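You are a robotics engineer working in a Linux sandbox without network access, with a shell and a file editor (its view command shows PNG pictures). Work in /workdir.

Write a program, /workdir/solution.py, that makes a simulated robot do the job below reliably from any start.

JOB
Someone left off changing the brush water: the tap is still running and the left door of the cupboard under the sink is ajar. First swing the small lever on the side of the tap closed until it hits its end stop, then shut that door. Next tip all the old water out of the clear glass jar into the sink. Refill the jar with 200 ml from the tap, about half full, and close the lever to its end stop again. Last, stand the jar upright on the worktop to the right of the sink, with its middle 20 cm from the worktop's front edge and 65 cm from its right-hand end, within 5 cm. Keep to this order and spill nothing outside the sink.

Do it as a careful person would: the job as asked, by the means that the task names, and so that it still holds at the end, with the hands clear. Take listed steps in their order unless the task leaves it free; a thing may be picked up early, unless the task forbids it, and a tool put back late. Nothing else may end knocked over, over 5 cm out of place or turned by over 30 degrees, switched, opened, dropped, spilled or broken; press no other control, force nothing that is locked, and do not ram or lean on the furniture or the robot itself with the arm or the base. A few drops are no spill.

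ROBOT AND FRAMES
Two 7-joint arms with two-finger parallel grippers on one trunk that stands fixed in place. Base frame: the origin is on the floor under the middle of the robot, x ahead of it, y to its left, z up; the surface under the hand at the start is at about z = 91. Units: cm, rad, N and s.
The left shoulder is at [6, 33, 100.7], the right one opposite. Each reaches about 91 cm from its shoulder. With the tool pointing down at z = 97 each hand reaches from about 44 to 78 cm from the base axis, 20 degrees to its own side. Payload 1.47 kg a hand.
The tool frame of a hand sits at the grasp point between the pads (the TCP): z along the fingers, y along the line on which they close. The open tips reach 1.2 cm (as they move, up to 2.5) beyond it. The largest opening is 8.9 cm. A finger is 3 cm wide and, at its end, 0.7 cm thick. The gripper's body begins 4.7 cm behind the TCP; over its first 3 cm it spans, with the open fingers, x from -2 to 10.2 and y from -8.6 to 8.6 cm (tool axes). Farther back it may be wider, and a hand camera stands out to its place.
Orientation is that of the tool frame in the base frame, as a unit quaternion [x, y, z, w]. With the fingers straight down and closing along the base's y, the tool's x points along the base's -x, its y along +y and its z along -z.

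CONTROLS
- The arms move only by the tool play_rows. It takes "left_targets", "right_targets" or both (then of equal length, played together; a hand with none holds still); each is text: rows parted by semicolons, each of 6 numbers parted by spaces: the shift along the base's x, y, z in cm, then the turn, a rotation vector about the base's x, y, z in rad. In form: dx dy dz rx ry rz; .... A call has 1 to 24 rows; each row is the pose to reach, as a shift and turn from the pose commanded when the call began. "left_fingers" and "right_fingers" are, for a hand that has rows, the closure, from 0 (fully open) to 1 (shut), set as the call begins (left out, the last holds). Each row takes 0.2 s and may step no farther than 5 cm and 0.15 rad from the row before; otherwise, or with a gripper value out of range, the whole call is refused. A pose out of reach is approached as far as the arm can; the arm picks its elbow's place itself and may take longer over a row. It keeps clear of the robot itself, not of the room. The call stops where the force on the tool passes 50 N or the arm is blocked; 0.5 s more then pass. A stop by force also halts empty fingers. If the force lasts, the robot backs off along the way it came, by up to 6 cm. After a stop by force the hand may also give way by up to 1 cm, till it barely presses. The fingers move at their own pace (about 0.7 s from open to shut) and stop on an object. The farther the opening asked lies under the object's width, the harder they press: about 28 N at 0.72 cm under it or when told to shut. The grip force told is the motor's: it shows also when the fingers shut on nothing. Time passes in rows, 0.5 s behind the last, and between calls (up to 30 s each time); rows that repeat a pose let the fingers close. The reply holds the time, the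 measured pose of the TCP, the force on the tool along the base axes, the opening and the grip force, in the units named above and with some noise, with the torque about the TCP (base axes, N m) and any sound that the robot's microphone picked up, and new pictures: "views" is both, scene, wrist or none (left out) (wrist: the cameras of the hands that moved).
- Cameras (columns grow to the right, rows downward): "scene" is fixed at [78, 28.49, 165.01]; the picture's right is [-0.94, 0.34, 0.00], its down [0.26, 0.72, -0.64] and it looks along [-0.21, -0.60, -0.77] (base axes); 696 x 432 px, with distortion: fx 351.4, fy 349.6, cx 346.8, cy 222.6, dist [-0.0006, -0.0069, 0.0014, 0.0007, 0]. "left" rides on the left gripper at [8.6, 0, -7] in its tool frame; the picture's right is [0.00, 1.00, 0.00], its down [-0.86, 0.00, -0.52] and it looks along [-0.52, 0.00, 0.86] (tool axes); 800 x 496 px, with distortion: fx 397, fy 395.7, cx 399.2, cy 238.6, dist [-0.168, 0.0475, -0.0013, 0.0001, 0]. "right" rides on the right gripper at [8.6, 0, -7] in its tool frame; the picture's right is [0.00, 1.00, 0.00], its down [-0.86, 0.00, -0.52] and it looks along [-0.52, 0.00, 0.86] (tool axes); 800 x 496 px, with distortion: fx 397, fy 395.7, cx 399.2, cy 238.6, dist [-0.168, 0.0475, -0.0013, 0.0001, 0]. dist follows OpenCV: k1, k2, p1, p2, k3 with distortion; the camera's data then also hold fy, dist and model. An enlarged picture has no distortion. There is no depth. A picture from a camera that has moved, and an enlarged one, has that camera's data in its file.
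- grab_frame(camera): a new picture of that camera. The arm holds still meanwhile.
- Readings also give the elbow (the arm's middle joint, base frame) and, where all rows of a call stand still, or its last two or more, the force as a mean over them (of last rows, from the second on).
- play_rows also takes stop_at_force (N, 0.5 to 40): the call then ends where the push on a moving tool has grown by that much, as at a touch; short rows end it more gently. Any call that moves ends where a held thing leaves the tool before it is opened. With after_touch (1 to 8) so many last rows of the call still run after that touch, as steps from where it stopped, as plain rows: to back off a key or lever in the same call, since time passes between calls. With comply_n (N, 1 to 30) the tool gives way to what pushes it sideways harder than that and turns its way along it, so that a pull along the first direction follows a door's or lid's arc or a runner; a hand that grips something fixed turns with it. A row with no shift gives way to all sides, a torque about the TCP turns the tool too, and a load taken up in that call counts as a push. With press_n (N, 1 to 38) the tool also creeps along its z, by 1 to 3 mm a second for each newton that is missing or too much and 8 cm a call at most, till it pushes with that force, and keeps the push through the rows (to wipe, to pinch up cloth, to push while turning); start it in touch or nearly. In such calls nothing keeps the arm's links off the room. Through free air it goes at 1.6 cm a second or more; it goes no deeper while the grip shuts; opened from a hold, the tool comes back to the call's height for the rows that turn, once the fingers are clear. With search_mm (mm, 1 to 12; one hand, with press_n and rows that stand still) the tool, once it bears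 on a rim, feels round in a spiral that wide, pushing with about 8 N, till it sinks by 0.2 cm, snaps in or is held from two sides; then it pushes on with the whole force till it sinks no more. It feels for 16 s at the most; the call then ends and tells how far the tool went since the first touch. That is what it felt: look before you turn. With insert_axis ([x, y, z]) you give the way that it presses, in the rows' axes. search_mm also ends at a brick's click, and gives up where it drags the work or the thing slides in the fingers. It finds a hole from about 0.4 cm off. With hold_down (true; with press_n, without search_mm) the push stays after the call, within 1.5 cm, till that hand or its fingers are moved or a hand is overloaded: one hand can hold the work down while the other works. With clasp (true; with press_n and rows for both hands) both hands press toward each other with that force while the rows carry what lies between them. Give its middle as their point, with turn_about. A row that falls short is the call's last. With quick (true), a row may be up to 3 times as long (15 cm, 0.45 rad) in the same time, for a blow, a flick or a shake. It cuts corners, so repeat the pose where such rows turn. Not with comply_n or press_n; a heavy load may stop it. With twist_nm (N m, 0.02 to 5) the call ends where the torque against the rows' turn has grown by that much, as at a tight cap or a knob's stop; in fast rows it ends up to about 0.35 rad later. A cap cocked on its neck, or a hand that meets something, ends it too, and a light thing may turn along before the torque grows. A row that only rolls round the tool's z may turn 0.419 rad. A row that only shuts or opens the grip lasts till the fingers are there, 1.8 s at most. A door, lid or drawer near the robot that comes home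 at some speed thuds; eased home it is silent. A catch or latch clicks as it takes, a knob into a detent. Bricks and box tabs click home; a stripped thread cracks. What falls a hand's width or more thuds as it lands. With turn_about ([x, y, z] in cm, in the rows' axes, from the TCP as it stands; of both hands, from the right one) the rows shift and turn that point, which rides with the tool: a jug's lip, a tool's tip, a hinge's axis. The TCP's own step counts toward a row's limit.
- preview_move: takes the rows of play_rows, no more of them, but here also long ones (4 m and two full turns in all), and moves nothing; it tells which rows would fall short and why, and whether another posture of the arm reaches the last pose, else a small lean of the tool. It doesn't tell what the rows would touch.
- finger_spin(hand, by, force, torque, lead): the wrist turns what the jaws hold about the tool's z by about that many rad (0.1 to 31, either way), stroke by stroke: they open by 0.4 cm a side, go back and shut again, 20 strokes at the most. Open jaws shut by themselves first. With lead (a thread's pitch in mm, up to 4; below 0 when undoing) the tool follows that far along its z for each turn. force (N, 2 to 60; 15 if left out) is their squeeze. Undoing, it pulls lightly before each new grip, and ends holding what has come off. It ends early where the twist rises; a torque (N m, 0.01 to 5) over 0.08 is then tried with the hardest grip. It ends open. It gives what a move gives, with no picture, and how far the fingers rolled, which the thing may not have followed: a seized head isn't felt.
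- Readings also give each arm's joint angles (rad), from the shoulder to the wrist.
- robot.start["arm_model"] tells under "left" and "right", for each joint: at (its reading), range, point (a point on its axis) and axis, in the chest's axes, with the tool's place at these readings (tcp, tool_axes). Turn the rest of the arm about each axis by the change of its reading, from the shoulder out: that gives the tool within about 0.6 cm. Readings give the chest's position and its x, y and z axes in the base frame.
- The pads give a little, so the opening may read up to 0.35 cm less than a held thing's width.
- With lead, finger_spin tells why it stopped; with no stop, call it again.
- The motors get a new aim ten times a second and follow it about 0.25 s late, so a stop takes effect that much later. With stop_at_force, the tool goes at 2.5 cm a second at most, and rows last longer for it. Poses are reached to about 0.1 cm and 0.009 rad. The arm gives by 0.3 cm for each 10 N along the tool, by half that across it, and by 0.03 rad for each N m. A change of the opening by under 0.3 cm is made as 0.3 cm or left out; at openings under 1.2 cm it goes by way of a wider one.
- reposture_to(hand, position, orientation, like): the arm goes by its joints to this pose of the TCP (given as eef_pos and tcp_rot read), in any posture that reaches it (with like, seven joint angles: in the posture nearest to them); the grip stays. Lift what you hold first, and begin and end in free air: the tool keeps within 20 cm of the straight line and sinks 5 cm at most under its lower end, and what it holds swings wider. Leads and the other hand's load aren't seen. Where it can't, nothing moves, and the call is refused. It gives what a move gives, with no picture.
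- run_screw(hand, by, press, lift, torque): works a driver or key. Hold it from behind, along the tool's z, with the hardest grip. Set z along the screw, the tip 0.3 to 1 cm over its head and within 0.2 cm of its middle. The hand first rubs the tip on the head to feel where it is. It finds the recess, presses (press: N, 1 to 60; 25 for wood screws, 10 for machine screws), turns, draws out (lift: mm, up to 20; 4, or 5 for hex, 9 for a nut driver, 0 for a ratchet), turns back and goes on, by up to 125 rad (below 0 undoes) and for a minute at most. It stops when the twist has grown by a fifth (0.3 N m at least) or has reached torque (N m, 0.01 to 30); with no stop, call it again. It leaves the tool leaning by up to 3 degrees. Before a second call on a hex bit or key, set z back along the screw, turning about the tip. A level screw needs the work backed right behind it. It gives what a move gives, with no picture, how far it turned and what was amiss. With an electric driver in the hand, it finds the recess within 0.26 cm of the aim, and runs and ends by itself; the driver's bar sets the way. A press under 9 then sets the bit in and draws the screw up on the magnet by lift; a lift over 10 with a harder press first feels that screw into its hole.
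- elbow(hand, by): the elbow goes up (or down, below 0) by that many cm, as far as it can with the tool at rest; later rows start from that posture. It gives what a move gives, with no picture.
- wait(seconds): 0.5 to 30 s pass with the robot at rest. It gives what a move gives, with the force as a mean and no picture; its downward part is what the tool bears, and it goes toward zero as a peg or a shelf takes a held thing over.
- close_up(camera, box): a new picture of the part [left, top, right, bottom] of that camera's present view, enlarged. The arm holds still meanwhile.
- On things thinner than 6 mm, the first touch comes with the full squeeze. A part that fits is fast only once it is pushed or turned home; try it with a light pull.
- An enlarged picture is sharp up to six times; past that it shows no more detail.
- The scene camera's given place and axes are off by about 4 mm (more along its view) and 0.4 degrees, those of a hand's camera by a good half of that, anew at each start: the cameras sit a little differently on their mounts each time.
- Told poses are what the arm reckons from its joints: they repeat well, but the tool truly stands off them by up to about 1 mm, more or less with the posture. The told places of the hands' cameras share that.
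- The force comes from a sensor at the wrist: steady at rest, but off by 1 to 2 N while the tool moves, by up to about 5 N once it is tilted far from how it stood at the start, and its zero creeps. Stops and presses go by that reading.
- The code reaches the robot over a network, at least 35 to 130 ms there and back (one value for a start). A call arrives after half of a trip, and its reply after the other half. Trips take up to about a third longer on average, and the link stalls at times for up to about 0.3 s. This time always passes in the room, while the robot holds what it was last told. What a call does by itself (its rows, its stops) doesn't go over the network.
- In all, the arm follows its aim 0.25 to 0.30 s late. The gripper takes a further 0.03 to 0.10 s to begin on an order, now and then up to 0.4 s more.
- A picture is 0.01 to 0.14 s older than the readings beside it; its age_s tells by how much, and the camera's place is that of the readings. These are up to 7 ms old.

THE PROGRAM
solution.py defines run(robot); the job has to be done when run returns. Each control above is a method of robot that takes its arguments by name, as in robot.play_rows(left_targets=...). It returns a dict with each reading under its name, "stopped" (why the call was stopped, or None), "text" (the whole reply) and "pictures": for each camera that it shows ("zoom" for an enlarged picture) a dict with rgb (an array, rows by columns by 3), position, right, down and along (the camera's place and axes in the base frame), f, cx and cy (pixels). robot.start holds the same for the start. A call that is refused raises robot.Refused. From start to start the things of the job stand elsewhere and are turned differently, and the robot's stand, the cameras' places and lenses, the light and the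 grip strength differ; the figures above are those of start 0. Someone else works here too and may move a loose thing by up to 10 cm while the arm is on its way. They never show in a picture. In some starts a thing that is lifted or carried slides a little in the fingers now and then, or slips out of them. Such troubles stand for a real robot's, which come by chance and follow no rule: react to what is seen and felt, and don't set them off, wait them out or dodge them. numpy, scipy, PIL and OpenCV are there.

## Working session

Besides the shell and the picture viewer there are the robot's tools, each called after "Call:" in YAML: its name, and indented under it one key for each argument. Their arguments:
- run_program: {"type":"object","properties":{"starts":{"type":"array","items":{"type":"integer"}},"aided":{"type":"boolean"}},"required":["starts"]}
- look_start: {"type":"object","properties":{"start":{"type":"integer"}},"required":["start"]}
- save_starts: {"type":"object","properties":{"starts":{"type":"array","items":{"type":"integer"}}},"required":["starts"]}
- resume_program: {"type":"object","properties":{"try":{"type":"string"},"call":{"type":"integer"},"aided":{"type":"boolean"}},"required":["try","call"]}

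Start 0 reads:
time: 0.0
left_eef_pos: [31.7, -4.66, 116.05]
left_tcp_rot: [0.0, 1.0, 0.0, 0.001]
left_force: [0.0, 0.0, 0.0]
left_moment: [0.0, 0.0, 0.0]
left_finger_gap: 8.88
left_grasp_force: 0.0
left_joint angles: [0.881, -0.026, 0.089, 1.513, 0.002, 1.655, -2.171]
left_elbow: [8.49, 29.32, 130.11]
right_eef_pos: [42.78, -49.06, 122.61]
right_tcp_rot: [0.0, 1.0, 0.0, 0.0]
right_force: [0.0, 0.0, 0.0]
right_moment: [0.0, 0.0, 0.0]
right_finger_gap: 8.88
right_grasp_force: 0.2
right_joint angles: [-1.695, -0.279, 1.005, 1.403, 0.246, 1.881, 2.512]
right_elbow: [11.09, -28.2, 129.6]
chest position: [0.01, 0.01, 100.7]
chest axes: [[1.0, 0.0, 0.0], [0.0, 1.0, 0.0], [0.0, 0.0, 1.0]]
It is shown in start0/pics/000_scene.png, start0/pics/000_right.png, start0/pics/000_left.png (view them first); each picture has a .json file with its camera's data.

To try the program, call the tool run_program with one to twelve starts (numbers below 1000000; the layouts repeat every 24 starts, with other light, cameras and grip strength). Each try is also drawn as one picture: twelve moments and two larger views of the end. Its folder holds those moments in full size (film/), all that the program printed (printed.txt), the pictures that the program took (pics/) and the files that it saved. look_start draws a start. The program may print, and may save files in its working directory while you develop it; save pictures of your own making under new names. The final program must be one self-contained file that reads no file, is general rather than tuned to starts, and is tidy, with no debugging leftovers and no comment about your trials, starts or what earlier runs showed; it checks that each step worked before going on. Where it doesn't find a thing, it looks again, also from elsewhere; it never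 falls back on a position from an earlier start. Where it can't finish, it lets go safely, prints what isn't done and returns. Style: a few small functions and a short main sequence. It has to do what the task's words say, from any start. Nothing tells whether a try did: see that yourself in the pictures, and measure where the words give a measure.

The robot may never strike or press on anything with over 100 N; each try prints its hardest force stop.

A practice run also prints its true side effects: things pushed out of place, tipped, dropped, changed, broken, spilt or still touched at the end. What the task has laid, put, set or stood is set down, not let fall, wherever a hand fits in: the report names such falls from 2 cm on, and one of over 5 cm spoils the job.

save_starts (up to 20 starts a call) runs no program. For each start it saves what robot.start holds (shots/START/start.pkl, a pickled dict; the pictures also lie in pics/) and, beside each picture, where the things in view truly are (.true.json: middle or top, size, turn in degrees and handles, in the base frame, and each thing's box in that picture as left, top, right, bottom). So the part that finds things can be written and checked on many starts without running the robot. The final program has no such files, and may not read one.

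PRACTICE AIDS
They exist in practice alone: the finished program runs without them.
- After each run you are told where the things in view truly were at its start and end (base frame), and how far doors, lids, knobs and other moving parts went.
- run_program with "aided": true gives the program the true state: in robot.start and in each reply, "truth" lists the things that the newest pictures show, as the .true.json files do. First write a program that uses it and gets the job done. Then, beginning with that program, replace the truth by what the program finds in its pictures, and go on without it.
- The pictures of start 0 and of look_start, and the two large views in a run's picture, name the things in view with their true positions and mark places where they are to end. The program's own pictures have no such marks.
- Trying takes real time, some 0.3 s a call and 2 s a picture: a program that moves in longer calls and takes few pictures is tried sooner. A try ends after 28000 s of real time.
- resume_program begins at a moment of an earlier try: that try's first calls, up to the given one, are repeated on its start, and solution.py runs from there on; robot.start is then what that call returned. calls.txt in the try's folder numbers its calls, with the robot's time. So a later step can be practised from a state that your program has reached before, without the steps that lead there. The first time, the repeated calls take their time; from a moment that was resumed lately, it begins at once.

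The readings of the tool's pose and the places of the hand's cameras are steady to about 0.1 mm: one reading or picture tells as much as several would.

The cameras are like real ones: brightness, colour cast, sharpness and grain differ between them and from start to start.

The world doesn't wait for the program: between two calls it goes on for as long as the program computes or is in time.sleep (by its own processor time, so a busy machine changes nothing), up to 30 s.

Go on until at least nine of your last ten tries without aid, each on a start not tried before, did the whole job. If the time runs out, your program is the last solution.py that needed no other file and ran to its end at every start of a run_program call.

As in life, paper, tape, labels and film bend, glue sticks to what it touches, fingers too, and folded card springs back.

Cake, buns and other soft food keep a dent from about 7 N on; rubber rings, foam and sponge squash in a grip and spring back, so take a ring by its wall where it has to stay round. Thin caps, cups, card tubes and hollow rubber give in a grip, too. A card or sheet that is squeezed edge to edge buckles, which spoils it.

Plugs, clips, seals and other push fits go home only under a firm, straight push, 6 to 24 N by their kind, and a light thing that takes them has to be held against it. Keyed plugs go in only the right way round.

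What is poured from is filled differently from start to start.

```bash
cd /workdir; ls -laR . | head -50; cat start0/pics/*.json; nproc; free -g; python3 -V
```

```text
.:
total 16
drwxr-xr-x  4 agent agent 4096 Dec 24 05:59 .
drwxr-xr-x 22 root  root  4096 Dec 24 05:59 ..
drwxr-xr-x  2 agent agent 4096 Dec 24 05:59 pics
drwxr-xr-x  3 agent agent 4096 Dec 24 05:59 start0

./pics:
total 8
drwxr-xr-x 2 agent agent 4096 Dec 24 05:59 .
drwxr-xr-x 4 agent agent 4096 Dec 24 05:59 ..

./start0:
total 12
drwxr-xr-x 3 agent agent 4096 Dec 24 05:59 .
drwxr-xr-x 4 agent agent 4096 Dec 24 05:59 ..
drwxr-xr-x 2 agent agent 4096 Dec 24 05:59 pics

./start0/pics:
total 1460
drwxr-xr-x 2 agent agent   4096 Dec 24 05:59 .
drwxr-xr-x 3 agent agent   4096 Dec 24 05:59 ..
-rw-r--r-- 1 agent agent    270 Jan  1  1970 000_left.json
-rw-r--r-- 1 agent agent 517863 Jan  1  1970 000_left.png
-rw-r--r-- 1 agent agent    269 Jan  1  1970 000_right.json
-rw-r--r-- 1 agent agent 587603 Jan  1  1970 000_right.png
-rw-r--r-- 1 agent agent    273 Jan  1  1970 000_scene.json
-rw-r--r-- 1 agent agent 363171 Jan  1  1970 000_scene.png
{"position": [23.13, -4.68, 123.07], "right": [0.0006, 1.0, 0.0006], "down": [0.8551, -0.0009, 0.5184], "along": [0.5184, 0.0002, -0.8551], "f": 397.0, "cx": 399.2, "cy": 238.6, "fy": 395.7, "dist": [-0.168, 0.0475, -0.0013, 0.0001, 0], "model": "radial", "age_s": 0.04}{"position": [34.32, -49.02, 129.6], "right": [0.0008, 1.0, 0.0003], "down": [0.8561, -0.0008, 0.517], "along": [0.517, -0.0002, -0.856], "f": 397.0, "cx": 399.2, "cy": 238.6, "fy": 395.7, "dist": [-0.168, 0.0475, -0.0013, 0.0001, 0], "model": "radial", "age_s": 0.045}{"position": [78.0, 28.49, 165.01], "right": [-0.9419, 0.3359, 0.0], "down": [0.2585, 0.725, -0.6384], "along": [-0.2144, -0.6013, -0.7697], "f":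 351.4, "cx": 346.8, "cy": 222.6, "fy": 349.6, "dist": [-0.0006, -0.0069, 0.0014, 0.0007, 0], "model": "radial", "age_s": 0.083}2
               total        used        free      shared  buff/cache   available
Mem:               3           0           3           0           0           3
Swap:              0           0           0
Python 3.13.15
```

View /workdir/start0/pics/000_scene.png

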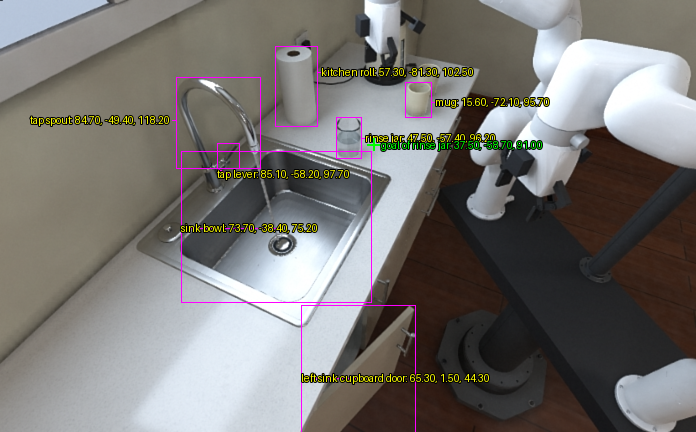

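View /workdir/start0/pics/000_right.png

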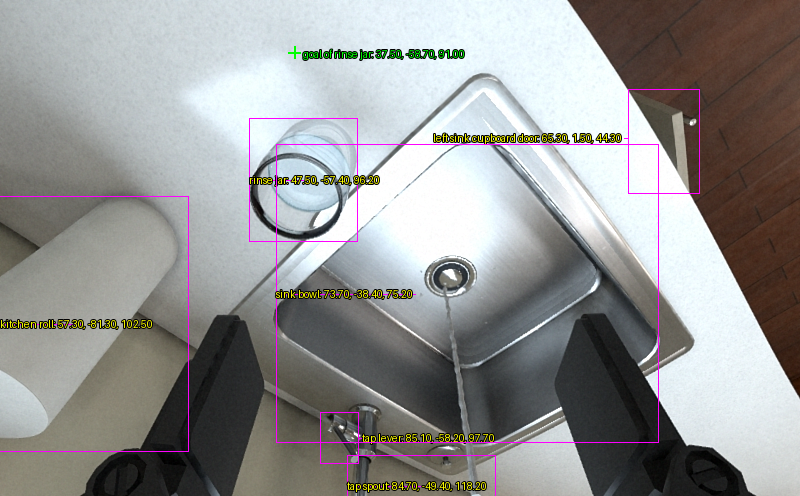

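View /workdir/start0/pics/000_left.png

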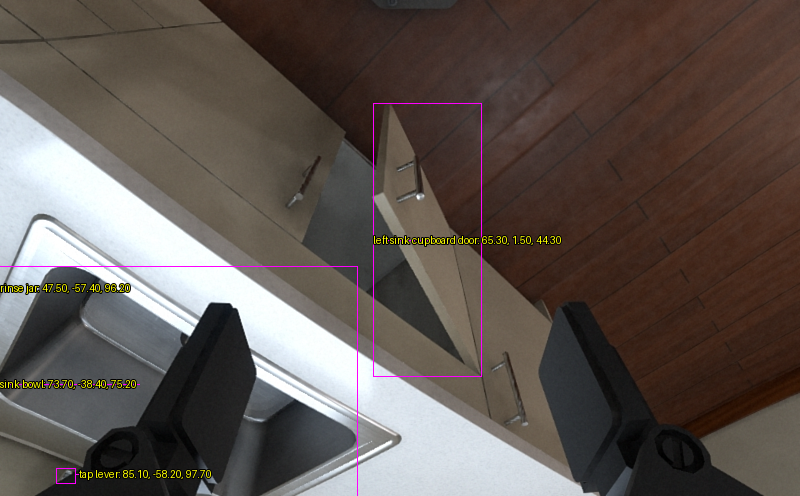

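Call:
save_starts:
  starts: [0,1,2,3,4,5,6,7,8,9,10,11]

```text
shots/0: start.pkl, pics/000_scene.true.json, pics/000_right.true.json, pics/000_left.true.json
shots/1: start.pkl, pics/000_scene.true.json, pics/000_right.true.json, pics/000_left.true.json
shots/2: start.pkl, pics/000_scene.true.json, pics/000_right.true.json, pics/000_left.true.json
shots/3: start.pkl, pics/000_scene.true.json, pics/000_right.true.json, pics/000_left.true.json
shots/4: start.pkl, pics/000_scene.true.json, pics/000_right.true.json, pics/000_left.true.json
shots/5: start.pkl, pics/000_scene.true.json, pics/000_right.true.json, pics/000_left.true.json
shots/6: start.pkl, pics/000_scene.true.json, pics/000_right.true.json, pics/000_left.true.json
shots/7: start.pkl, pics/000_scene.true.json, pics/000_right.true.json, pics/000_left.true.json
shots/8: start.pkl, pics/000_scene.true.json, pics/000_right.true.json, pics/000_left.true.json
shots/9: start.pkl, pics/000_scene.true.json, pics/000_right.true.json, pics/000_left.true.json
shots/10: start.pkl, pics/000_scene.true.json, pics/000_right.true.json, pics/000_left.true.json
shots/11: start.pkl, pics/000_scene.true.json, pics/000_right.true.json, pics/000_left.true.json
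```

Call:
save_starts:
  starts: [12,13,14,15,16,17,18,19,20,21,22,23]

```text
shots/12: start.pkl, pics/000_scene.true.json, pics/000_right.true.json, pics/000_left.true.json
shots/13: start.pkl, pics/000_scene.true.json, pics/000_right.true.json, pics/000_left.true.json
shots/14: start.pkl, pics/000_scene.true.json, pics/000_right.true.json, pics/000_left.true.json
shots/15: start.pkl, pics/000_scene.true.json, pics/000_right.true.json, pics/000_left.true.json
shots/16: start.pkl, pics/000_scene.true.json, pics/000_right.true.json, pics/000_left.true.json
shots/17: start.pkl, pics/000_scene.true.json, pics/000_right.true.json, pics/000_left.true.json
shots/18: start.pkl, pics/000_scene.true.json, pics/000_right.true.json, pics/000_left.true.json
shots/19: start.pkl, pics/000_scene.true.json, pics/000_right.true.json, pics/000_left.true.json
shots/20: start.pkl, pics/000_scene.true.json, pics/000_right.true.json, pics/000_left.true.json
shots/21: start.pkl, pics/000_scene.true.json, pics/000_right.true.json, pics/000_left.true.json
shots/22: start.pkl, pics/000_scene.true.json, pics/000_right.true.json, pics/000_left.true.json
shots/23: start.pkl, pics/000_scene.true.json, pics/000_right.true.json, pics/000_left.true.json
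```

```bash
cd /workdir; ls -R shots/0; cat shots/0/pics/*.true.json; python3 -c "
import pickle
d=pickle.load(open('shots/0/start.pkl','rb'))
for k,v in d.items():
    if k=='pictures':
        for c,p in v.items(): print(c,{a:(b if a!='rgb' else b.shape) for a,b in p.items()})
    else: print(k,v)
"
```

```text
shots/0:
pics
start.pkl

shots/0/pics:
000_left.json
000_left.png
000_left.true.json
000_right.json
000_right.png
000_right.true.json
000_scene.json
000_scene.png
000_scene.true.json
{"time_s": 0.0, "things": [{"name": "tap lever", "centre": [85.1, -58.2, 97.7], "handles": [[81.8, -55.6, 102.8]], "moves": "turns", "axis": [-0.71, -0.71, 0.0], "pivot": [87.0, -58.1, 96.2], "now": 40.0, "shut_open": [0.0, 40.0], "box": [56, 468, 75, 483]}, {"name": "left sink cupboard door", "centre": [65.3, 1.5, 44.3], "handles": [[48.3, -1.3, 61.2]], "moves": "turns", "axis": [0.0, 0.0, -1.0], "pivot": [84.2, 11.2, 44.2], "now": 20.0, "shut_open": [0.0, 94.0], "box": [373, 103, 481, 376]}, {"name": "rinse jar", "centre": [47.5, -57.4, 96.2], "size": [7.7, 7.7, 10.5], "yaw": -68.0, "tilt": 0, "foot_top_z": [91.0, 101.5], "box": [-22, 272, -14, 301]}, {"name": "sink bowl", "centre": [73.7, -38.4, 75.2], "size": [46.8, 38.1, 31.6], "yaw": -135.0, "tilt": 0, "foot_top_z": [59.4, 91.0], "box": [-8, 266, 357, 506]}, {"name": "right worktop", "top": [25.7, -85.5, 91.0], "size": [74.7, 59.6], "yaw": -135.0}, {"name": "kitchen roll", "centre": [57.3, -81.3, 102.5], "size": [11.2, 11.2, 23.0], "yaw": 135.0, "tilt": 0, "foot_top_z": [91.0, 114.0]}, {"name": "tap spout", "centre": [84.7, -49.4, 118.2], "handles": [[76.8, -41.4, 114.6]], "moves": "turns", "axis": [0.0, 0.0, 1.0], "pivot": [90.2, -54.9, 100.2], "now": 0.0, "shut_open": [0.0, 60.0]}, {"name": "mug", "centre": [15.6, -72.1, 95.7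], "size": [11.6, 7.8, 9.5], "yaw": -135.0, "tilt": 0, "foot_top_z": [91.0, 100.5], "handles": [[11.8, -75.9, 96.5]]}]}{"time_s": 0.0, "things": [{"name": "tap lever", "centre": [85.1, -58.2, 97.7], "handles": [[81.8, -55.6, 102.8]], "moves": "turns", "axis": [-0.71, -0.71, 0.0], "pivot": [87.0, -58.1, 96.2], "now": 40.0, "shut_open": [0.0, 40.0], "box": [320, 412, 358, 463]}, {"name": "left sink cupboard door", "centre": [65.3, 1.5, 44.3], "handles": [[48.3, -1.3, 61.2]], "moves": "turns", "axis": [0.0, 0.0, -1.0], "pivot": [84.2, 11.2, 44.2], "now": 20.0, "shut_open": [0.0, 94.0], "box": [628, 89, 699, 193]}, {"name": "rinse jar", "centre": [47.5, -57.4, 96.2], "size": [7.7, 7.7, 10.5], "yaw": -68.0, "tilt": 0, "foot_top_z": [91.0, 101.5], "box": [249, 118, 357, 241]}, {"name": "sink bowl", "centre": [73.7, -38.4, 75.2], "size": [46.8, 38.1, 31.6], "yaw": -135.0, "tilt": 0, "foot_top_z": [59.4, 91.0], "box": [276, 144, 658, 442]}, {"name": "right worktop", "top": [25.7, -85.5, 91.0], "size": [74.7, 59.6], "yaw": -135.0}, {"name": "kitchen roll", "centre": [57.3, -81.3, 102.5], "size": [11.2, 11.2, 23.0], "yaw": 135.0, "tilt": 0, "foot_top_z": [91.0, 114.0], "box": [-22, 196, 188, 451]}, {"name": "tap spout", "centre": [84.7, -49.4, 118.2], "handles": [[76.8, -41.4, 114.6]], "moves": "turns", "axis": [0.0, 0.0, 1.0], "pivot": [90.2, -54.9, 100.2], "now": 0.0, "shut_open": [0.0, 60.0], "box": [347, 455, 495, 518]}, {"name": "mug", "centre": [15.6, -72.1, 95.7], "size": [11.6, 7.8, 9.5], "yaw": -135.0, "tilt": 0, "foot_top_z": [91.0, 100.5], "handles": [[11.8, -75.9, 96.5]]}]}{"time_s": 0.0, "things": [{"name": "tap lever", "centre": [85.1, -58.2, 97.7], "handles": [[81.8, -55.6, 102.8]], "moves": "turns", "axis": [-0.71, -0.71, 0.0], "pivot": [87.0, -58.1, 96.2], "now":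 40.0, "shut_open": [0.0, 40.0], "box": [217, 143, 239, 168]}, {"name": "left sink cupboard door", "centre": [65.3, 1.5, 44.3], "handles": [[48.3, -1.3, 61.2]], "moves": "turns", "axis": [0.0, 0.0, -1.0], "pivot": [84.2, 11.2, 44.2], "now": 20.0, "shut_open": [0.0, 94.0], "box": [301, 305, 415, 450]}, {"name": "rinse jar", "centre": [47.5, -57.4, 96.2], "size": [7.7, 7.7, 10.5], "yaw": -68.0, "tilt": 0, "foot_top_z": [91.0, 101.5], "box": [336, 117, 361, 158]}, {"name": "sink bowl", "centre": [73.7, -38.4, 75.2], "size": [46.8, 38.1, 31.6], "yaw": -135.0, "tilt": 0, "foot_top_z": [59.4, 91.0], "box": [181, 151, 371, 302]}, {"name": "right worktop", "top": [25.7, -85.5, 91.0], "size": [74.7, 59.6], "yaw": -135.0}, {"name": "kitchen roll", "centre": [57.3, -81.3, 102.5], "size": [11.2, 11.2, 23.0], "yaw": 135.0, "tilt": 0, "foot_top_z": [91.0, 114.0], "box": [275, 46, 317, 126]}, {"name": "tap spout", "centre": [84.7, -49.4, 118.2], "handles": [[76.8, -41.4, 114.6]], "moves": "turns", "axis": [0.0, 0.0, 1.0], "pivot": [90.2, -54.9, 100.2], "now": 0.0, "shut_open": [0.0, 60.0], "box": [176, 77, 260, 168]}, {"name": "mug", "centre": [15.6, -72.1, 95.7], "size": [11.6, 7.8, 9.5], "yaw": -135.0, "tilt": 0, "foot_top_z": [91.0, 100.5], "handles": [[11.8, -75.9, 96.5]], "box": [405, 82, 431, 117]}]}stopped None
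text time: 0.0
left_eef_pos: [31.7, -4.66, 116.05]
left_tcp_rot: [0.0, 1.0, 0.0, 0.001]
left_force: [0.0, 0.0, 0.0]
left_moment: [0.0, 0.0, 0.0]
left_finger_gap: 8.88
left_grasp_force: 0.0
left_joint angles: [0.881, -0.026, 0.089, 1.513, 0.002, 1.655, -2.171]
left_elbow: [8.49, 29.32, 130.11]
right_eef_pos: [42.78, -49.06, 122.61]
right_tcp_rot: [0.0, 1.0, 0.0, 0.0]
right_force: [0.0, 0.0, 0.0]
right_moment: [0.0, 0.0, 0.0]
right_finger_gap: 8.88
right_grasp_force: 0.2
right_joint angles: [-1.695, -0.279, 1.005, 1.403, 0.246, 1.881, 2.512]
right_elbow: [11.09, -28.2, 129.6]
chest position: [0.01, 0.01, 100.7]
chest axes: [[1.0, 0.0, 0.0], [0.0, 1.0, 0.0], [0.0, 0.0, 1.0]]
time 0.0
left_eef_pos [31.7, -4.66, 116.05]
left_tcp_rot [0.0, 1.0, 0.0, 0.001]
left_force [0.0, 0.0, 0.0]
left_moment [0.0, 0.0, 0.0]
left_finger_gap 8.88
left_grasp_force 0.0
left_joint angles [0.881, -0.026, 0.089, 1.513, 0.002, 1.655, -2.171]
left_elbow [8.49, 29.32, 130.11]
right_eef_pos [42.78, -49.06, 122.61]
right_tcp_rot [0.0, 1.0, 0.0, 0.0]
right_force [0.0, 0.0, 0.0]
right_moment [0.0, 0.0, 0.0]
right_finger_gap 8.88
right_grasp_force 0.2
right_joint angles [-1.695, -0.279, 1.005, 1.403, 0.246, 1.881, 2.512]
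right_elbow [11.09, -28.2, 129.6]
chest position [0.01, 0.01, 100.7]
chest axes [[1.0, 0.0, 0.0], [0.0, 1.0, 0.0], [0.0, 0.0, 1.0]]
scene {'position': array([ 78.  ,  28.49, 165.01]), 'right': array([-0.9419,  0.3359,  0.    ]), 'down': array([ 0.2585,  0.725 , -0.6384]), 'along': array([-0.2144, -0.6013, -0.7697]), 'f': 351.4, 'cx': 346.8, 'cy': 222.6, 'fy': 349.6, 'dist': array([-0.0006, -0.0069,  0.0014,  0.0007,  0.    ]), 'model': 'radial', 'age_s': 0.083, 'rgb': (432, 696, 3)}
right {'position': array([ 34.32, -49.02, 129.6 ]), 'right': array([8.e-04, 1.e+00, 3.e-04]), 'down': array([ 8.561e-01, -8.000e-04,  5.170e-01]), 'along': array([ 5.17e-01, -2.00e-04, -8.56e-01]), 'f': 397.0, 'cx': 399.2, 'cy': 238.6, 'fy': 395.7, 'dist': array([-1.68e-01,  4.75e-02, -1.30e-03,  1.00e-04,  0.00e+00]), 'model': 'radial', 'age_s': 0.045, 'rgb': (496, 800, 3)}
left {'position': array([ 23.13,  -4.68, 123.07]), 'right': array([6.e-04, 1.e+00, 6.e-04]), 'down': array([ 0.8551, -0.0009,  0.5184]), 'along': array([ 5.184e-01,  2.000e-04, -8.551e-01]), 'f': 397.0, 'cx': 399.2, 'cy': 238.6, 'fy': 395.7, 'dist': array([-1.68e-01,  4.75e-02, -1.30e-03,  1.00e-04,  0.00e+00]), 'model': 'radial', 'age_s': 0.04, 'rgb': (496, 800, 3)}
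arm_model {'left': {'at': [0.88157, -0.02583, 0.08901, 1.5125, 0.0014, 1.65405, -2.17067], 'range': [[-3.05433, 3.05433], [-2.02458, 2.05949], [-3.05433, 3.05433], [-0.05236, 3.15905], [-3.05433, 3.05433], [-1.65806, 3.10669], [-3.05433, 3.05433]], 'point': [[6.0, 33.0, 0.0], [6.0, 33.0, 0.0], [5.52, 33.58, 29.29], [8.48, 29.25, 29.42], [27.37, 1.61, 40.02], [27.37, 1.61, 40.02], [31.67, -4.66, 30.33]], 'axis': [[0.0, 0.0, -1.0], [0.7718, 0.6359, 0.0], [0.0164, -0.0199, -0.9997], [0.8252, 0.5648, 0.0023], [-0.5626, 0.8224, -0.0839], [0.8253, 0.5647, 0.0008], [-0.0011, 0.0001, 1.0]], 'slides': [False, False, False, False, False, False, False], 'tcp': [31.69, -4.67, 15.35], 'tool_axes': [[-1.0, -0.0002, -0.0011], [-0.0002, 1.0, -0.0001], [0.0011, -0.0001, -1.0]]}, 'right': {'at': [-1.69454, -0.27838, 1.00548, 1.40255, 0.24539, 1.88216, 2.51101], 'range': [[-3.05433, 3.05433], [-2.02458, 2.05949], [-3.05433, 3.05433], [-0.05236, 3.15905], [-3.05433, 3.05433], [-1.65806, 3.10669], [-3.05433, 3.05433]], 'point': [[6.0, -33.0, 0.0], [6.0, -33.0, 0.0], [6.99, -25.01, 28.17], [11.06, -28.24, 28.94], [36.66, -44.57, 46.59], [36.66, -44.57, 46.59], [42.79, -49.06, 36.88]], 'axis': [[0.0, 0.0, 1.0], [0.9924, -0.1234, 0.0], [0.0339, 0.2728, 0.9615], [0.6318, 0.7396, -0.2321], [0.7691, -0.561, 0.3061], [0.5895, 0.8078, -0.0008], [-0.0006, -0.0005, -1.0]], 'slides': [False, False, False, False, False, False, False], 'tcp': [42.78, -49.06, 21.9], 'tool_axes': [[-1.0, -0.0001, 0.0006], [-0.0001, 1.0, -0.0005], [-0.0006, -0.0005, -1.0]]}}
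```

```bash
cd /workdir; cat > summ.py <<'E'
import pickle, json, numpy as np
for s in range(24):
    d=pickle.load(open(f'shots/{s}/start.pkl','rb'))
    T={}
    for c in ['scene','left','right']:
        for t in json.load(open(f'shots/{s}/pics/000_{c}.true.json'))['things']: T[t['name']]=t
    print('==',s,'L',d['left_eef_pos'],'R',d['right_eef_pos'],'chest',d['chest position'],'cam',d['pictures']['scene']['position'],d['pictures']['scene']['along'],d['pictures']['scene']['f'],d['pictures']['right']['f'])
    for n,t in T.items():
        print('   ',n,{k:v for k,v in t.items() if k not in('name','box','moves','tilt')})
E
python3 summ.py | head -110
```

```text
== 0 L [31.7, -4.66, 116.05] R [42.78, -49.06, 122.61] chest [0.01, 0.01, 100.7] cam [ 78.    28.49 165.01] [-0.2144 -0.6013 -0.7697] 351.4 397.0
    tap lever {'centre': [85.1, -58.2, 97.7], 'handles': [[81.8, -55.6, 102.8]], 'axis': [-0.71, -0.71, 0.0], 'pivot': [87.0, -58.1, 96.2], 'now': 40.0, 'shut_open': [0.0, 40.0]}
    left sink cupboard door {'centre': [65.3, 1.5, 44.3], 'handles': [[48.3, -1.3, 61.2]], 'axis': [0.0, 0.0, -1.0], 'pivot': [84.2, 11.2, 44.2], 'now': 20.0, 'shut_open': [0.0, 94.0]}
    rinse jar {'centre': [47.5, -57.4, 96.2], 'size': [7.7, 7.7, 10.5], 'yaw': -68.0, 'foot_top_z': [91.0, 101.5]}
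    sink bowl {'centre': [73.7, -38.4, 75.2], 'size': [46.8, 38.1, 31.6], 'yaw': -135.0, 'foot_top_z': [59.4, 91.0]}
    right worktop {'top': [25.7, -85.5, 91.0], 'size': [74.7, 59.6], 'yaw': -135.0}
    kitchen roll {'centre': [57.3, -81.3, 102.5], 'size': [11.2, 11.2, 23.0], 'yaw': 135.0, 'foot_top_z': [91.0, 114.0]}
    tap spout {'centre': [84.7, -49.4, 118.2], 'handles': [[76.8, -41.4, 114.6]], 'axis': [0.0, 0.0, 1.0], 'pivot': [90.2, -54.9, 100.2], 'now': 0.0, 'shut_open': [0.0, 60.0]}
    mug {'centre': [15.6, -72.1, 95.7], 'size': [11.6, 7.8, 9.5], 'yaw': -135.0, 'foot_top_z': [91.0, 100.5], 'handles': [[11.8, -75.9, 96.5]]}
== 1 L [39.11, -0.05, 116.05] R [40.49, -47.32, 123.11] chest [0.0, 0.01, 100.7] cam [ 34.51  23.72 186.64] [ 0.1426 -0.4988 -0.8549] 357.5 397.0
    tap lever {'centre': [92.2, -51.1, 97.7], 'handles': [[88.8, -48.5, 102.8]], 'axis': [-0.71, -0.71, 0.0], 'pivot': [94.0, -51.1, 96.2], 'now': 40.0, 'shut_open': [0.0, 40.0]}
    left sink cupboard door {'centre': [72.4, 8.5, 44.3], 'handles': [[55.4, 5.8, 61.2]], 'axis': [0.0, 0.0, -1.0], 'pivot': [91.3, 18.3, 44.2], 'now': 20.0, 'shut_open': [0.0, 94.0]}
    rinse jar {'centre': [34.6, -54.0, 96.2], 'size': [7.7, 7.7, 10.5], 'yaw': -53.0, 'foot_top_z': [91.0, 101.5]}
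    sink bowl {'centre': [80.8, -31.3, 75.2], 'size': [46.8, 38.1, 31.6], 'yaw': -135.0, 'foot_top_z': [59.4, 91.0]}
    right worktop {'top': [32.8, -78.4, 91.0], 'size': [74.7, 59.6], 'yaw': -135.0}
    mug {'centre': [22.6, -65.1, 95.7], 'size': [11.6, 7.8, 9.5], 'yaw': -135.0, 'foot_top_z': [91.0, 100.5], 'handles': [[18.8, -68.8, 96.5]]}
    kitchen roll {'centre': [64.4, -74.3, 102.5], 'size': [11.2, 11.2, 23.0], 'yaw': 135.0, 'foot_top_z': [91.0, 114.0]}
== 2 L [32.04, 0.43, 121.35] R [38.26, -40.45, 125.62] chest [0.01, 0.0, 100.7] cam [ 20.83  27.35 182.11] [ 0.2535 -0.5473 -0.7976] 363.0 397.0
    tap lever {'centre': [92.2, -51.1, 97.7], 'handles': [[88.8, -48.5, 102.8]], 'axis': [-0.71, -0.71, 0.0], 'pivot': [94.0, -51.1, 96.2], 'now': 40.0, 'shut_open': [0.0, 40.0]}
    left sink cupboard door {'centre': [72.4, 8.5, 44.3], 'handles': [[55.4, 5.8, 61.2]], 'axis': [0.0, 0.0, -1.0], 'pivot': [91.3, 18.3, 44.2], 'now': 20.0, 'shut_open': [0.0, 94.0]}
    rinse jar {'centre': [49.8, -55.4, 96.2], 'size': [7.7, 7.7, 10.5], 'yaw': 178.0, 'foot_top_z': [91.0, 101.5]}
    sink bowl {'centre': [80.8, -31.3, 75.2], 'size': [46.8, 38.1, 31.6], 'yaw': -135.0, 'foot_top_z': [59.4, 91.0]}
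    right worktop {'top': [32.8, -78.4, 91.0], 'size': [74.7, 59.6], 'yaw': -135.0}
    mug {'centre': [22.6, -65.1, 95.7], 'size': [11.6, 7.8, 9.5], 'yaw': -135.0, 'foot_top_z': [91.0, 100.5], 'handles': [[18.8, -68.8, 96.5]]}
== 3 L [39.11, -1.69, 116.0] R [29.14, -44.77, 119.72] chest [0.0, -0.01, 100.7] cam [ 28.66  29.45 176.16] [ 0.1202 -0.6138 -0.7802] 361.1 397.0
    tap lever {'centre': [85.1, -58.2, 97.7], 'handles': [[81.8, -55.6, 102.8]], 'axis': [-0.71, -0.71, 0.0], 'pivot': [87.0, -58.1, 96.2], 'now': 40.0, 'shut_open': [0.0, 40.0]}
    left sink cupboard door {'centre': [65.3, 1.5, 44.3], 'handles': [[48.3, -1.3, 61.2]], 'axis': [0.0, 0.0, -1.0], 'pivot': [84.2, 11.2, 44.2], 'now': 20.0, 'shut_open': [0.0, 94.0]}
    rinse jar {'centre': [34.2, -45.5, 96.2], 'size': [7.7, 7.7, 10.5], 'yaw': -2.0, 'foot_top_z': [91.0, 101.5]}
    sink bowl {'centre': [73.7, -38.4, 75.2], 'size': [46.8, 38.1, 31.6], 'yaw': -135.0, 'foot_top_z': [59.4, 91.0]}
    right worktop {'top': [25.7, -85.5, 91.0], 'size': [74.7, 59.6], 'yaw': -135.0}
    mug {'centre': [15.6, -72.1, 95.7], 'size': [11.6, 7.8, 9.5], 'yaw': -135.0, 'foot_top_z': [91.0, 100.5], 'handles': [[11.8, -75.9, 96.5]]}
== 4 L [32.02, -1.54, 121.06] R [21.56, -32.77, 128.69] chest [0.0, 0.02, 100.7] cam [ 60.69  63.8  187.13] [-0.0428 -0.6925 -0.7202] 458.9 397.0
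    tap lever {'centre': [85.1, -58.2, 97.7], 'handles': [[81.8, -55.6, 102.8]], 'axis': [-0.71, -0.71, 0.0], 'pivot': [87.0, -58.1, 96.2], 'now': 40.0, 'shut_open': [0.0, 40.0]}
    left sink cupboard door {'centre': [65.3, 1.5, 44.3], 'handles': [[48.3, -1.3, 61.2]], 'axis': [0.0, 0.0, -1.0], 'pivot': [84.2, 11.2, 44.2], 'now': 20.0, 'shut_open': [0.0, 94.0]}
    rinse jar {'centre': [28.4, -56.9, 96.2], 'size': [7.7, 7.7, 10.5], 'yaw': 53.0, 'foot_top_z': [91.0, 101.5]}
    sink bowl {'centre': [73.7, -38.4, 75.2], 'size': [46.8, 38.1, 31.6], 'yaw': -135.0, 'foot_top_z': [59.4, 91.0]}
    right worktop {'top': [25.7, -85.5, 91.0], 'size': [74.7, 59.6], 'yaw': -135.0}
== 5 L [32.02, -0.66, 124.58] R [30.81, -43.47, 118.57] chest [-0.01, 0.01, 100.7] cam [ 69.64  63.79 184.19] [-0.1112 -0.6927 -0.7126] 456.4 397.0
    tap lever {'centre': [85.1, -58.2, 97.7], 'handles': [[81.8, -55.6, 102.8]], 'axis': [-0.71, -0.71, 0.0], 'pivot': [87.0, -58.1, 96.2], 'now': 40.0, 'shut_open': [0.0, 40.0]}
    left sink cupboard door {'centre': [65.3, 1.5, 44.3], 'handles': [[48.3, -1.3, 61.2]], 'axis': [0.0, 0.0, -1.0], 'pivot': [84.2, 11.2, 44.2], 'now': 20.0, 'shut_open': [0.0, 94.0]}
    rinse jar {'centre': [33.2, -62.2, 96.2], 'size': [7.7, 7.7, 10.5], 'yaw': 142.0, 'foot_top_z': [91.0, 101.5]}
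    sink bowl {'centre': [73.7, -38.4, 75.2], 'size': [46.8, 38.1, 31.6], 'yaw': -135.0, 'foot_top_z': [59.4, 91.0]}
    right worktop {'top': [25.7, -85.5, 91.0], 'size': [74.7, 59.6], 'yaw': -135.0}
    mug {'centre': [15.6, -72.1, 95.7], 'size': [11.6, 7.8, 9.5], 'yaw': -135.0, 'foot_top_z': [91.0, 100.5], 'handles': [[11.8, -75.9, 96.5]]}
== 6 L [31.82, -3.64, 116.0] R [35.96, -41.22, 121.29] chest [0.01, 0.0, 100.7] cam [ 88.97  48.27 192.4 ] [-0.2366 -0.5931 -0.7695] 470.9 397.0
    tap lever {'centre': [85.1, -58.2, 97.7], 'handles': [[81.8, -55.6, 102.8]], 'axis': [-0.71, -0.71, 0.0], 'pivot': [87.0, -58.1, 96.2], 'now': 40.0, 'shut_open': [0.0, 40.0]}
    left sink cupboard door {'centre': [65.3, 1.5, 44.3], 'handles': [[48.3, -1.3, 61.2]], 'axis': [0.0, 0.0, -1.0], 'pivot': [84.2, 11.2, 44.2], 'now': 20.0, 'shut_open': [0.0, 94.0]}
    rinse jar {'centre': [36.9, -46.1, 96.2], 'size': [7.7, 7.7, 10.5], 'yaw': 97.0, 'foot_top_z': [91.0, 101.5]}
    sink bowl {'centre': [73.7, -38.4, 75.2], 'size': [46.8, 38.1, 31.6], 'yaw': -135.0, 'foot_top_z': [59.4, 91.0]}
    right worktop {'top': [25.7, -85.5, 91.0], 'size': [74.7, 59.6], 'yaw': -135.0}
    mug {'centre': [15.6, -72.1, 95.7], 'size': [11.6, 7.8, 9.5], 'yaw': -135.0, 'foot_top_z': [91.0, 100.5], 'handles': [[11.8, -75.9, 96.5]]}
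== 7 L [32.03, -1.67, 123.88] R [26.43, -28.94, 126.19] chest [0.01, 0.0, 100.7] cam [ 76.6   48.53 145.69] [-0.2085 -0.7558 -0.6207] 319.8 397.0
    tap lever {'centre': [88.7, -54.7, 97.7], 'handles': [[85.3, -52.1, 102.8]], 'axis': [-0.71, -0.71, 0.0], 'pivot': [90.5, -54.6, 96.2], 'now': 40.0, 'shut_open': [0.0, 40.0]}
    left sink cupboard door {'centre': [68.9, 5.0, 44.3], 'handles': [[51.8, 2.2, 61.2]], 'axis': [0.0, 0.0, -1.0], 'pivot': [87.8, 14.8, 44.2], 'now': 20.0, 'shut_open': [0.0, 94.0]}
    rinse jar {'centre': [33.9, -49.4, 96.2], 'size': [7.7, 7.7, 10.5], 'yaw': 24.0, 'foot_top_z': [91.0, 101.5]}
    sink bowl {'centre': [77.3, -34.8, 75.2], 'size': [46.8, 38.1, 31.6], 'yaw': -135.0, 'foot_top_z': [59.4, 91.0]}
    right worktop {'top': [29.2, -81.9, 91.0], 'size': [74.7, 59.6], 'yaw': -135.0}
== 8 L [39.08, -2.33, 116.03] R [36.18, -41.99, 121.14] chest [-0.02, -0.01, 100.71] cam [114.68  55.14 165.02] [-0.4386 -0.6556 -0.6146] 446.5 397.0
    tap lever {'centre': [85.1, -58.2, 97.7], 'handles': [[81.8, -55.6, 102.8]], 'axis': [-0.71, -0.71, 0.0], 'pivot': [87.0, -58.1, 96.2], 'now': 40.0, 'shut_open': [0.0, 40.0]}
    left sink cupboard door {'centre': [65.3, 1.5, 44.3], 'handles': [[48.3, -1.3, 61.2]], 'axis': [0.0, 0.0, -1.0], 'pivot': [84.2, 11.2, 44.2], 'now': 20.0, 'shut_open': [0.0, 94.0]}
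    rinse jar {'centre': [44.2, -57.1, 96.2], 'size': [7.7, 7.7, 10.5], 'yaw': -61.0, 'foot_top_z': [91.0, 101.5]}
    sink bowl {'centre': [73.7, -38.4, 75.2], 'size': [46.8, 38.1, 31.6], 'yaw': -135.0, 'foot_top_z': [59.4, 91.0]}
    right worktop {'top': [25.7, -85.5, 91.0], 'size': [74.7, 59.6], 'yaw': -135.0}
    mug {'centre': [15.6, -72.1, 95.7], 'size': [11.6, 7.8, 9.5], 'yaw': -135.0, 'foot_top_z': [91.0, 100.5], 'handles': [[11.8, -75.9, 96.5]]}
== 9 L [39.16, -0.99, 116.01] R [28.95, -36.13, 124.89] chest [-0.0, 0.02, 100.71] cam [-73.56 -86.82 200.12] [ 0.6463  0.2706 -0.7135] 442.0 397.0
    tap lever {'centre': [85.1, -58.2, 97.7], 'handles': [[81.8, -55.6, 102.8]], 'axis': [-0.71, -0.71, 0.0], 'pivot': [87.0, -58.1, 96.2], 'now': 40.0, 'shut_open': [0.0, 40.0]}
    left sink cupboard door {'centre': [65.3, 1.5, 44.3], 'handles': [[48.3, -1.3, 61.2]], 'axis': [0.0, 0.0, -1.0], 'pivot': [84.2, 11.2, 44.2], 'now': 20.0, 'shut_open': [0.0, 94.0]}
    rinse jar {'centre': [36.9, -58.0, 96.2], 'size': [7.7, 7.7, 10.5], 'yaw': 82.0, 'foot_top_z': [91.0, 101.5]}
    sink bowl {'centre': [73.7, -38.4, 75.2], 'size': [46.8, 38.1, 31.6], 'yaw': -135.0, 'foot_top_z': [59.4, 91.0]}
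    right worktop {'top': [25.7, -85.5, 91.0], 'size': [74.7, 59.6], 'yaw': -135.0}
== 10 L [31.8, -4.07, 116.05] R [32.32, -39.44, 123.32] chest [0.0, -0.0, 100.71] cam [ 73.57  34.27 166.69] [-0.1469 -0.6181 -0.7723] 347.6 397.0
    tap lever {'centre': [88.7, -54.7, 97.7], 'handles': [[85.3, -52.1, 102.8]], 'axis': [-0.71, -0.71, 0.0], 'pivot': [90.5, -54.6, 96.2], 'now': 40.0, 'shut_open': [0.0, 40.0]}
    left sink cupboard door {'centre': [68.9, 5.0, 44.3], 'handles': [[51.8, 2.2, 61.2]], 'axis': [0.0, 0.0, -1.0], 'pivot': [87.8, 14.8, 44.2], 'now': 20.0, 'shut_open': [0.0, 94.0]}
    rinse jar {'centre': [38.0, -47.4, 96.2], 'size': [7.7, 7.7, 10.5], 'yaw': 134.0, 'foot_top_z': [91.0, 101.5]}
    sink bowl {'centre': [77.3, -34.8, 75.2], 'size': [46.8, 38.1, 31.6], 'yaw': -135.0, 'foot_top_z': [59.4, 91.0]}
    right worktop {'top': [29.2, -81.9, 91.0], 'size': [74.7, 59.6], 'yaw': -135.0}
    mug {'centre': [19.1, -68.6, 95.7], 'size': [11.6, 7.8, 9.5], 'yaw': -135.0, 'foot_top_z': [91.0, 100.5], 'handles': [[15.3, -72.4, 96.5]]}
== 11 L [31.44, -6.16, 118.54] R [28.59, -36.36, 128.41] chest [-0.0, 0.01, 100.69] cam [ 85.41  44.8  197.5 ] [-0.2077 -0.5674 -0.7968] 479.7 397.0
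    tap lever {'centre': [85.1, -58.2, 97.7], 'handles': [[81.8, -55.6, 102.8]], 'axis': [-0.71, -0.71, 0.0], 'pivot': [87.0, -58.1, 96.2], 'now': 40.0, 'shut_open': [0.0, 40.0]}
    left sink cupboard door {'centre': [65.3, 1.5, 44.3], 'handles': [[48.3, -1.3, 61.2]], 'axis': [0.0, 0.0, -1.0], 'pivot': [84.2, 11.2, 44.2], 'now': 20.0, 'shut_open': [0.0, 94.0]}
    rinse jar {'centre': [36.3, -58.3, 96.2], 'size': [7.7, 7.7, 10.5], 'yaw': 14.0, 'foot_top_z': [91.0, 101.5]}
    sink bowl {'centre': [73.7, -38.4, 75.2], 'size': [46.8, 38.1, 31.6], 'yaw': -135.0, 'foot_top_z': [59.4, 91.0]}
    right worktop {'top': [25.7, -85.5, 91.0], 'size': [74.7, 59.6], 'yaw': -135.0}
== 12 L [31.88, -2.98, 115.97] R [38.65, -45.9, 123.06] chest [0.01, 0.01, 100.7] cam [ 66.95  44.56 157.08] [-0.1024 -0.7131 -0.6935] 333.4 397.0
    tap lever {'centre': [88.7, -54.7, 97.7], 'handles': [[85.3, -52.1, 102.8]], 'axis': [-0.71, -0.71, 0.0], 'pivot': [90.5, -54.6, 96.2], 'now': 40.0, 'shut_open': [0.0, 40.0]}
    left sink cupboard door {'centre': [68.9, 5.0, 44.3], 'handles': [[51.8, 2.2, 61.2]], 'axis': [0.0, 0.0, -1.0], 'pivot': [87.8, 14.8, 44.2], 'now': 20.0, 'shut_open': [0.0, 94.0]}
    rinse jar {'centre': [47.4, -55.3, 96.2], 'size': [7.7, 7.7, 10.5], 'yaw': -49.0, 'foot_top_z': [91.0, 101.5]}
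    sink bowl {'centre': [77.3, -34.8, 75.2], 'size': [46.8, 38.1, 31.6], 'yaw': -135.0, 'foot_top_z': [59.4, 91.0]}
    right worktop {'top': [29.2, -81.9, 91.0], 'size': [74.7, 59.6], 'yaw': -135.0}
    mug {'centre': [19.1, -68.6, 95.7], 'size': [11.6, 7.8, 9.5], 'yaw': -135.0, 'foot_top_z': [91.0, 100.5], 'handles': [[15.3, -72.4, 96.5]]}
    kitchen roll {'centre': [60.8, -77.8, 102.5], 'size': [11.2, 11.2, 23.0], 'yaw': 135.0, 'foot_top_z': [91.0, 114.0]}
== 13 L [31.88, -2.82, 115.98] R [31.19, -40.63, 123.29] chest [0.0, 0.0, 100.69] cam [ -70.06 -120.37  188.56] [ 0.6302  0.438  -0.641 ] 477.6 397.0
    tap lever {'centre': [85.1, -58.2, 97.7], 'handles': [[81.8, -55.6, 102.8]], 'axis': [-0.71, -0.71, 0.0], 'pivot': [87.0, -58.1, 96.2], 'now': 40.0, 'shut_open': [0.0, 40.0]}
    left sink cupboard door {'centre': [65.3, 1.5, 44.3], 'handles': [[48.3, -1.3, 61.2]], 'axis': [0.0, 0.0, -1.0], 'pivot': [84.2, 11.2, 44.2], 'now': 20.0, 'shut_open': [0.0, 94.0]}
    rinse jar {'centre': [43.3, -54.2, 96.2], 'size': [7.7, 7.7, 10.5], 'yaw': -53.0, 'foot_top_z': [91.0, 101.5]}
    sink bowl {'centre': [73.7, -38.4, 75.2], 'size': [46.8, 38.1, 31.6], 'yaw': -135.0, 'foot_top_z': [59.4, 91.0]}
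    right worktop {'top': [25.7, -85.5, 91.0], 'size': [74.7, 59.6], 'yaw': -135.0}
    mug {'centre': [15.6, -72.1, 95.7], 'size': [11.6, 7.8, 9.5], 'yaw': -135.0, 'foot_top_z': [91.0, 100.5], 'handles': [[11.8, -75.9, 96.5]]}
== 14 L [31.98, -1.63, 121.35] R [39.26, -40.69, 124.94] chest [-0.01, 0.0, 100.7] cam [ -38.54 -104.13  175.22] [ 0.5693  0.3593 -0.7395] 330.9 397.0
    tap lever {'centre': [85.1, -58.2, 97.7], 'handles': [[81.8, -55.6, 102.8]], 'axis': [-0.71, -0.71, 0.0], 'pivot': [87.0, -58.1, 96.2], 'now': 40.0, 'shut_open': [0.0, 40.0]}
    left sink cupboard door {'centre': [65.3, 1.5, 44.3], 'handles': [[48.3, -1.3, 61.2]], 'axis': [0.0, 0.0, -1.0], 'pivot': [84.2, 11.2, 44.2], 'now': 20.0, 'shut_open': [0.0, 94.0]}
    rinse jar {'centre': [35.2, -65.3, 96.2], 'size': [7.7, 7.7, 10.5], 'yaw': -24.0, 'foot_top_z': [91.0, 101.5]}
    sink bowl {'centre': [73.7, -38.4, 75.2], 'size': [46.8, 38.1, 31.6], 'yaw': -135.0, 'foot_top_z': [59.4, 91.0]}
    right worktop {'top': [25.7, -85.5, 91.0], 'size': [74.7, 59.6], 'yaw': -135.0}
== 15 L [32.0, -1.45, 119.38] R [27.81, -40.93, 121.67] chest [-0.0, -0.01, 100.71] cam [111.09  58.04 164.52] [-0.415  -0.6734 -0.6118] 445.5 397.0
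    tap lever {'centre': [85.1, -58.2, 97.7], 'handles': [[81.8, -55.6, 102.8]], 'axis': [-0.71, -0.71, 0.0], 'pivot': [87.0, -58.1, 96.2], 'now': 40.0, 'shut_open': [0.0, 40.0]}
    left sink cupboard door {'centre': [65.3, 1.5, 44.3], 'handles': [[48.3, -1.3, 61.2]], 'axis': [0.0, 0.0, -1.0], 'pivot': [84.2, 11.2, 44.2], 'now': 20.0, 'shut_open': [0.0, 94.0]}
    rinse jar {'centre': [40.7, -63.7, 96.2], 'size': [7.7, 7.7, 10.5], 'yaw': -110.0, 'foot_top_z': [91.0, 101.5]}
    sink bowl {'centre': [73.7, -38.4, 75.2], 'size': [46.8, 38.1, 31.6], 'yaw': -135.0, 'foot_top_z': [59.4, 91.0]}
    right worktop {'top': [25.7, -85.5, 91.0], 'size': [74.7, 59.6], 'yaw': -135.0}
```

```bash
cd /workdir; mkdir -p dbg; python3 -c "
import cv2,numpy as np
for k in range(2):
    ims=[cv2.imread(f'shots/{s}/pics/000_scene.png') for s in range(12*k,12*k+12)]
    print([i.shape for i in ims])
    ims=[cv2.resize(i,(640,400)) for i in ims]
    cv2.imwrite(f'dbg/scene{k}.png',np.vstack([np.hstack(ims[i*3:i*3+3]) for i in range(4)]))
"
```

```text
[(432, 696, 3), (432, 696, 3), (432, 696, 3), (432, 696, 3), (432, 696, 3), (432, 696, 3), (432, 696, 3), (432, 696, 3), (432, 696, 3), (432, 696, 3), (432, 696, 3), (432, 696, 3)]
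[(432, 696, 3), (432, 696, 3), (432, 696, 3), (432, 696, 3), (432, 696, 3), (432, 696, 3), (432, 696, 3), (432, 696, 3), (432, 696, 3), (432, 696, 3), (432, 696, 3), (432, 696, 3)]
```

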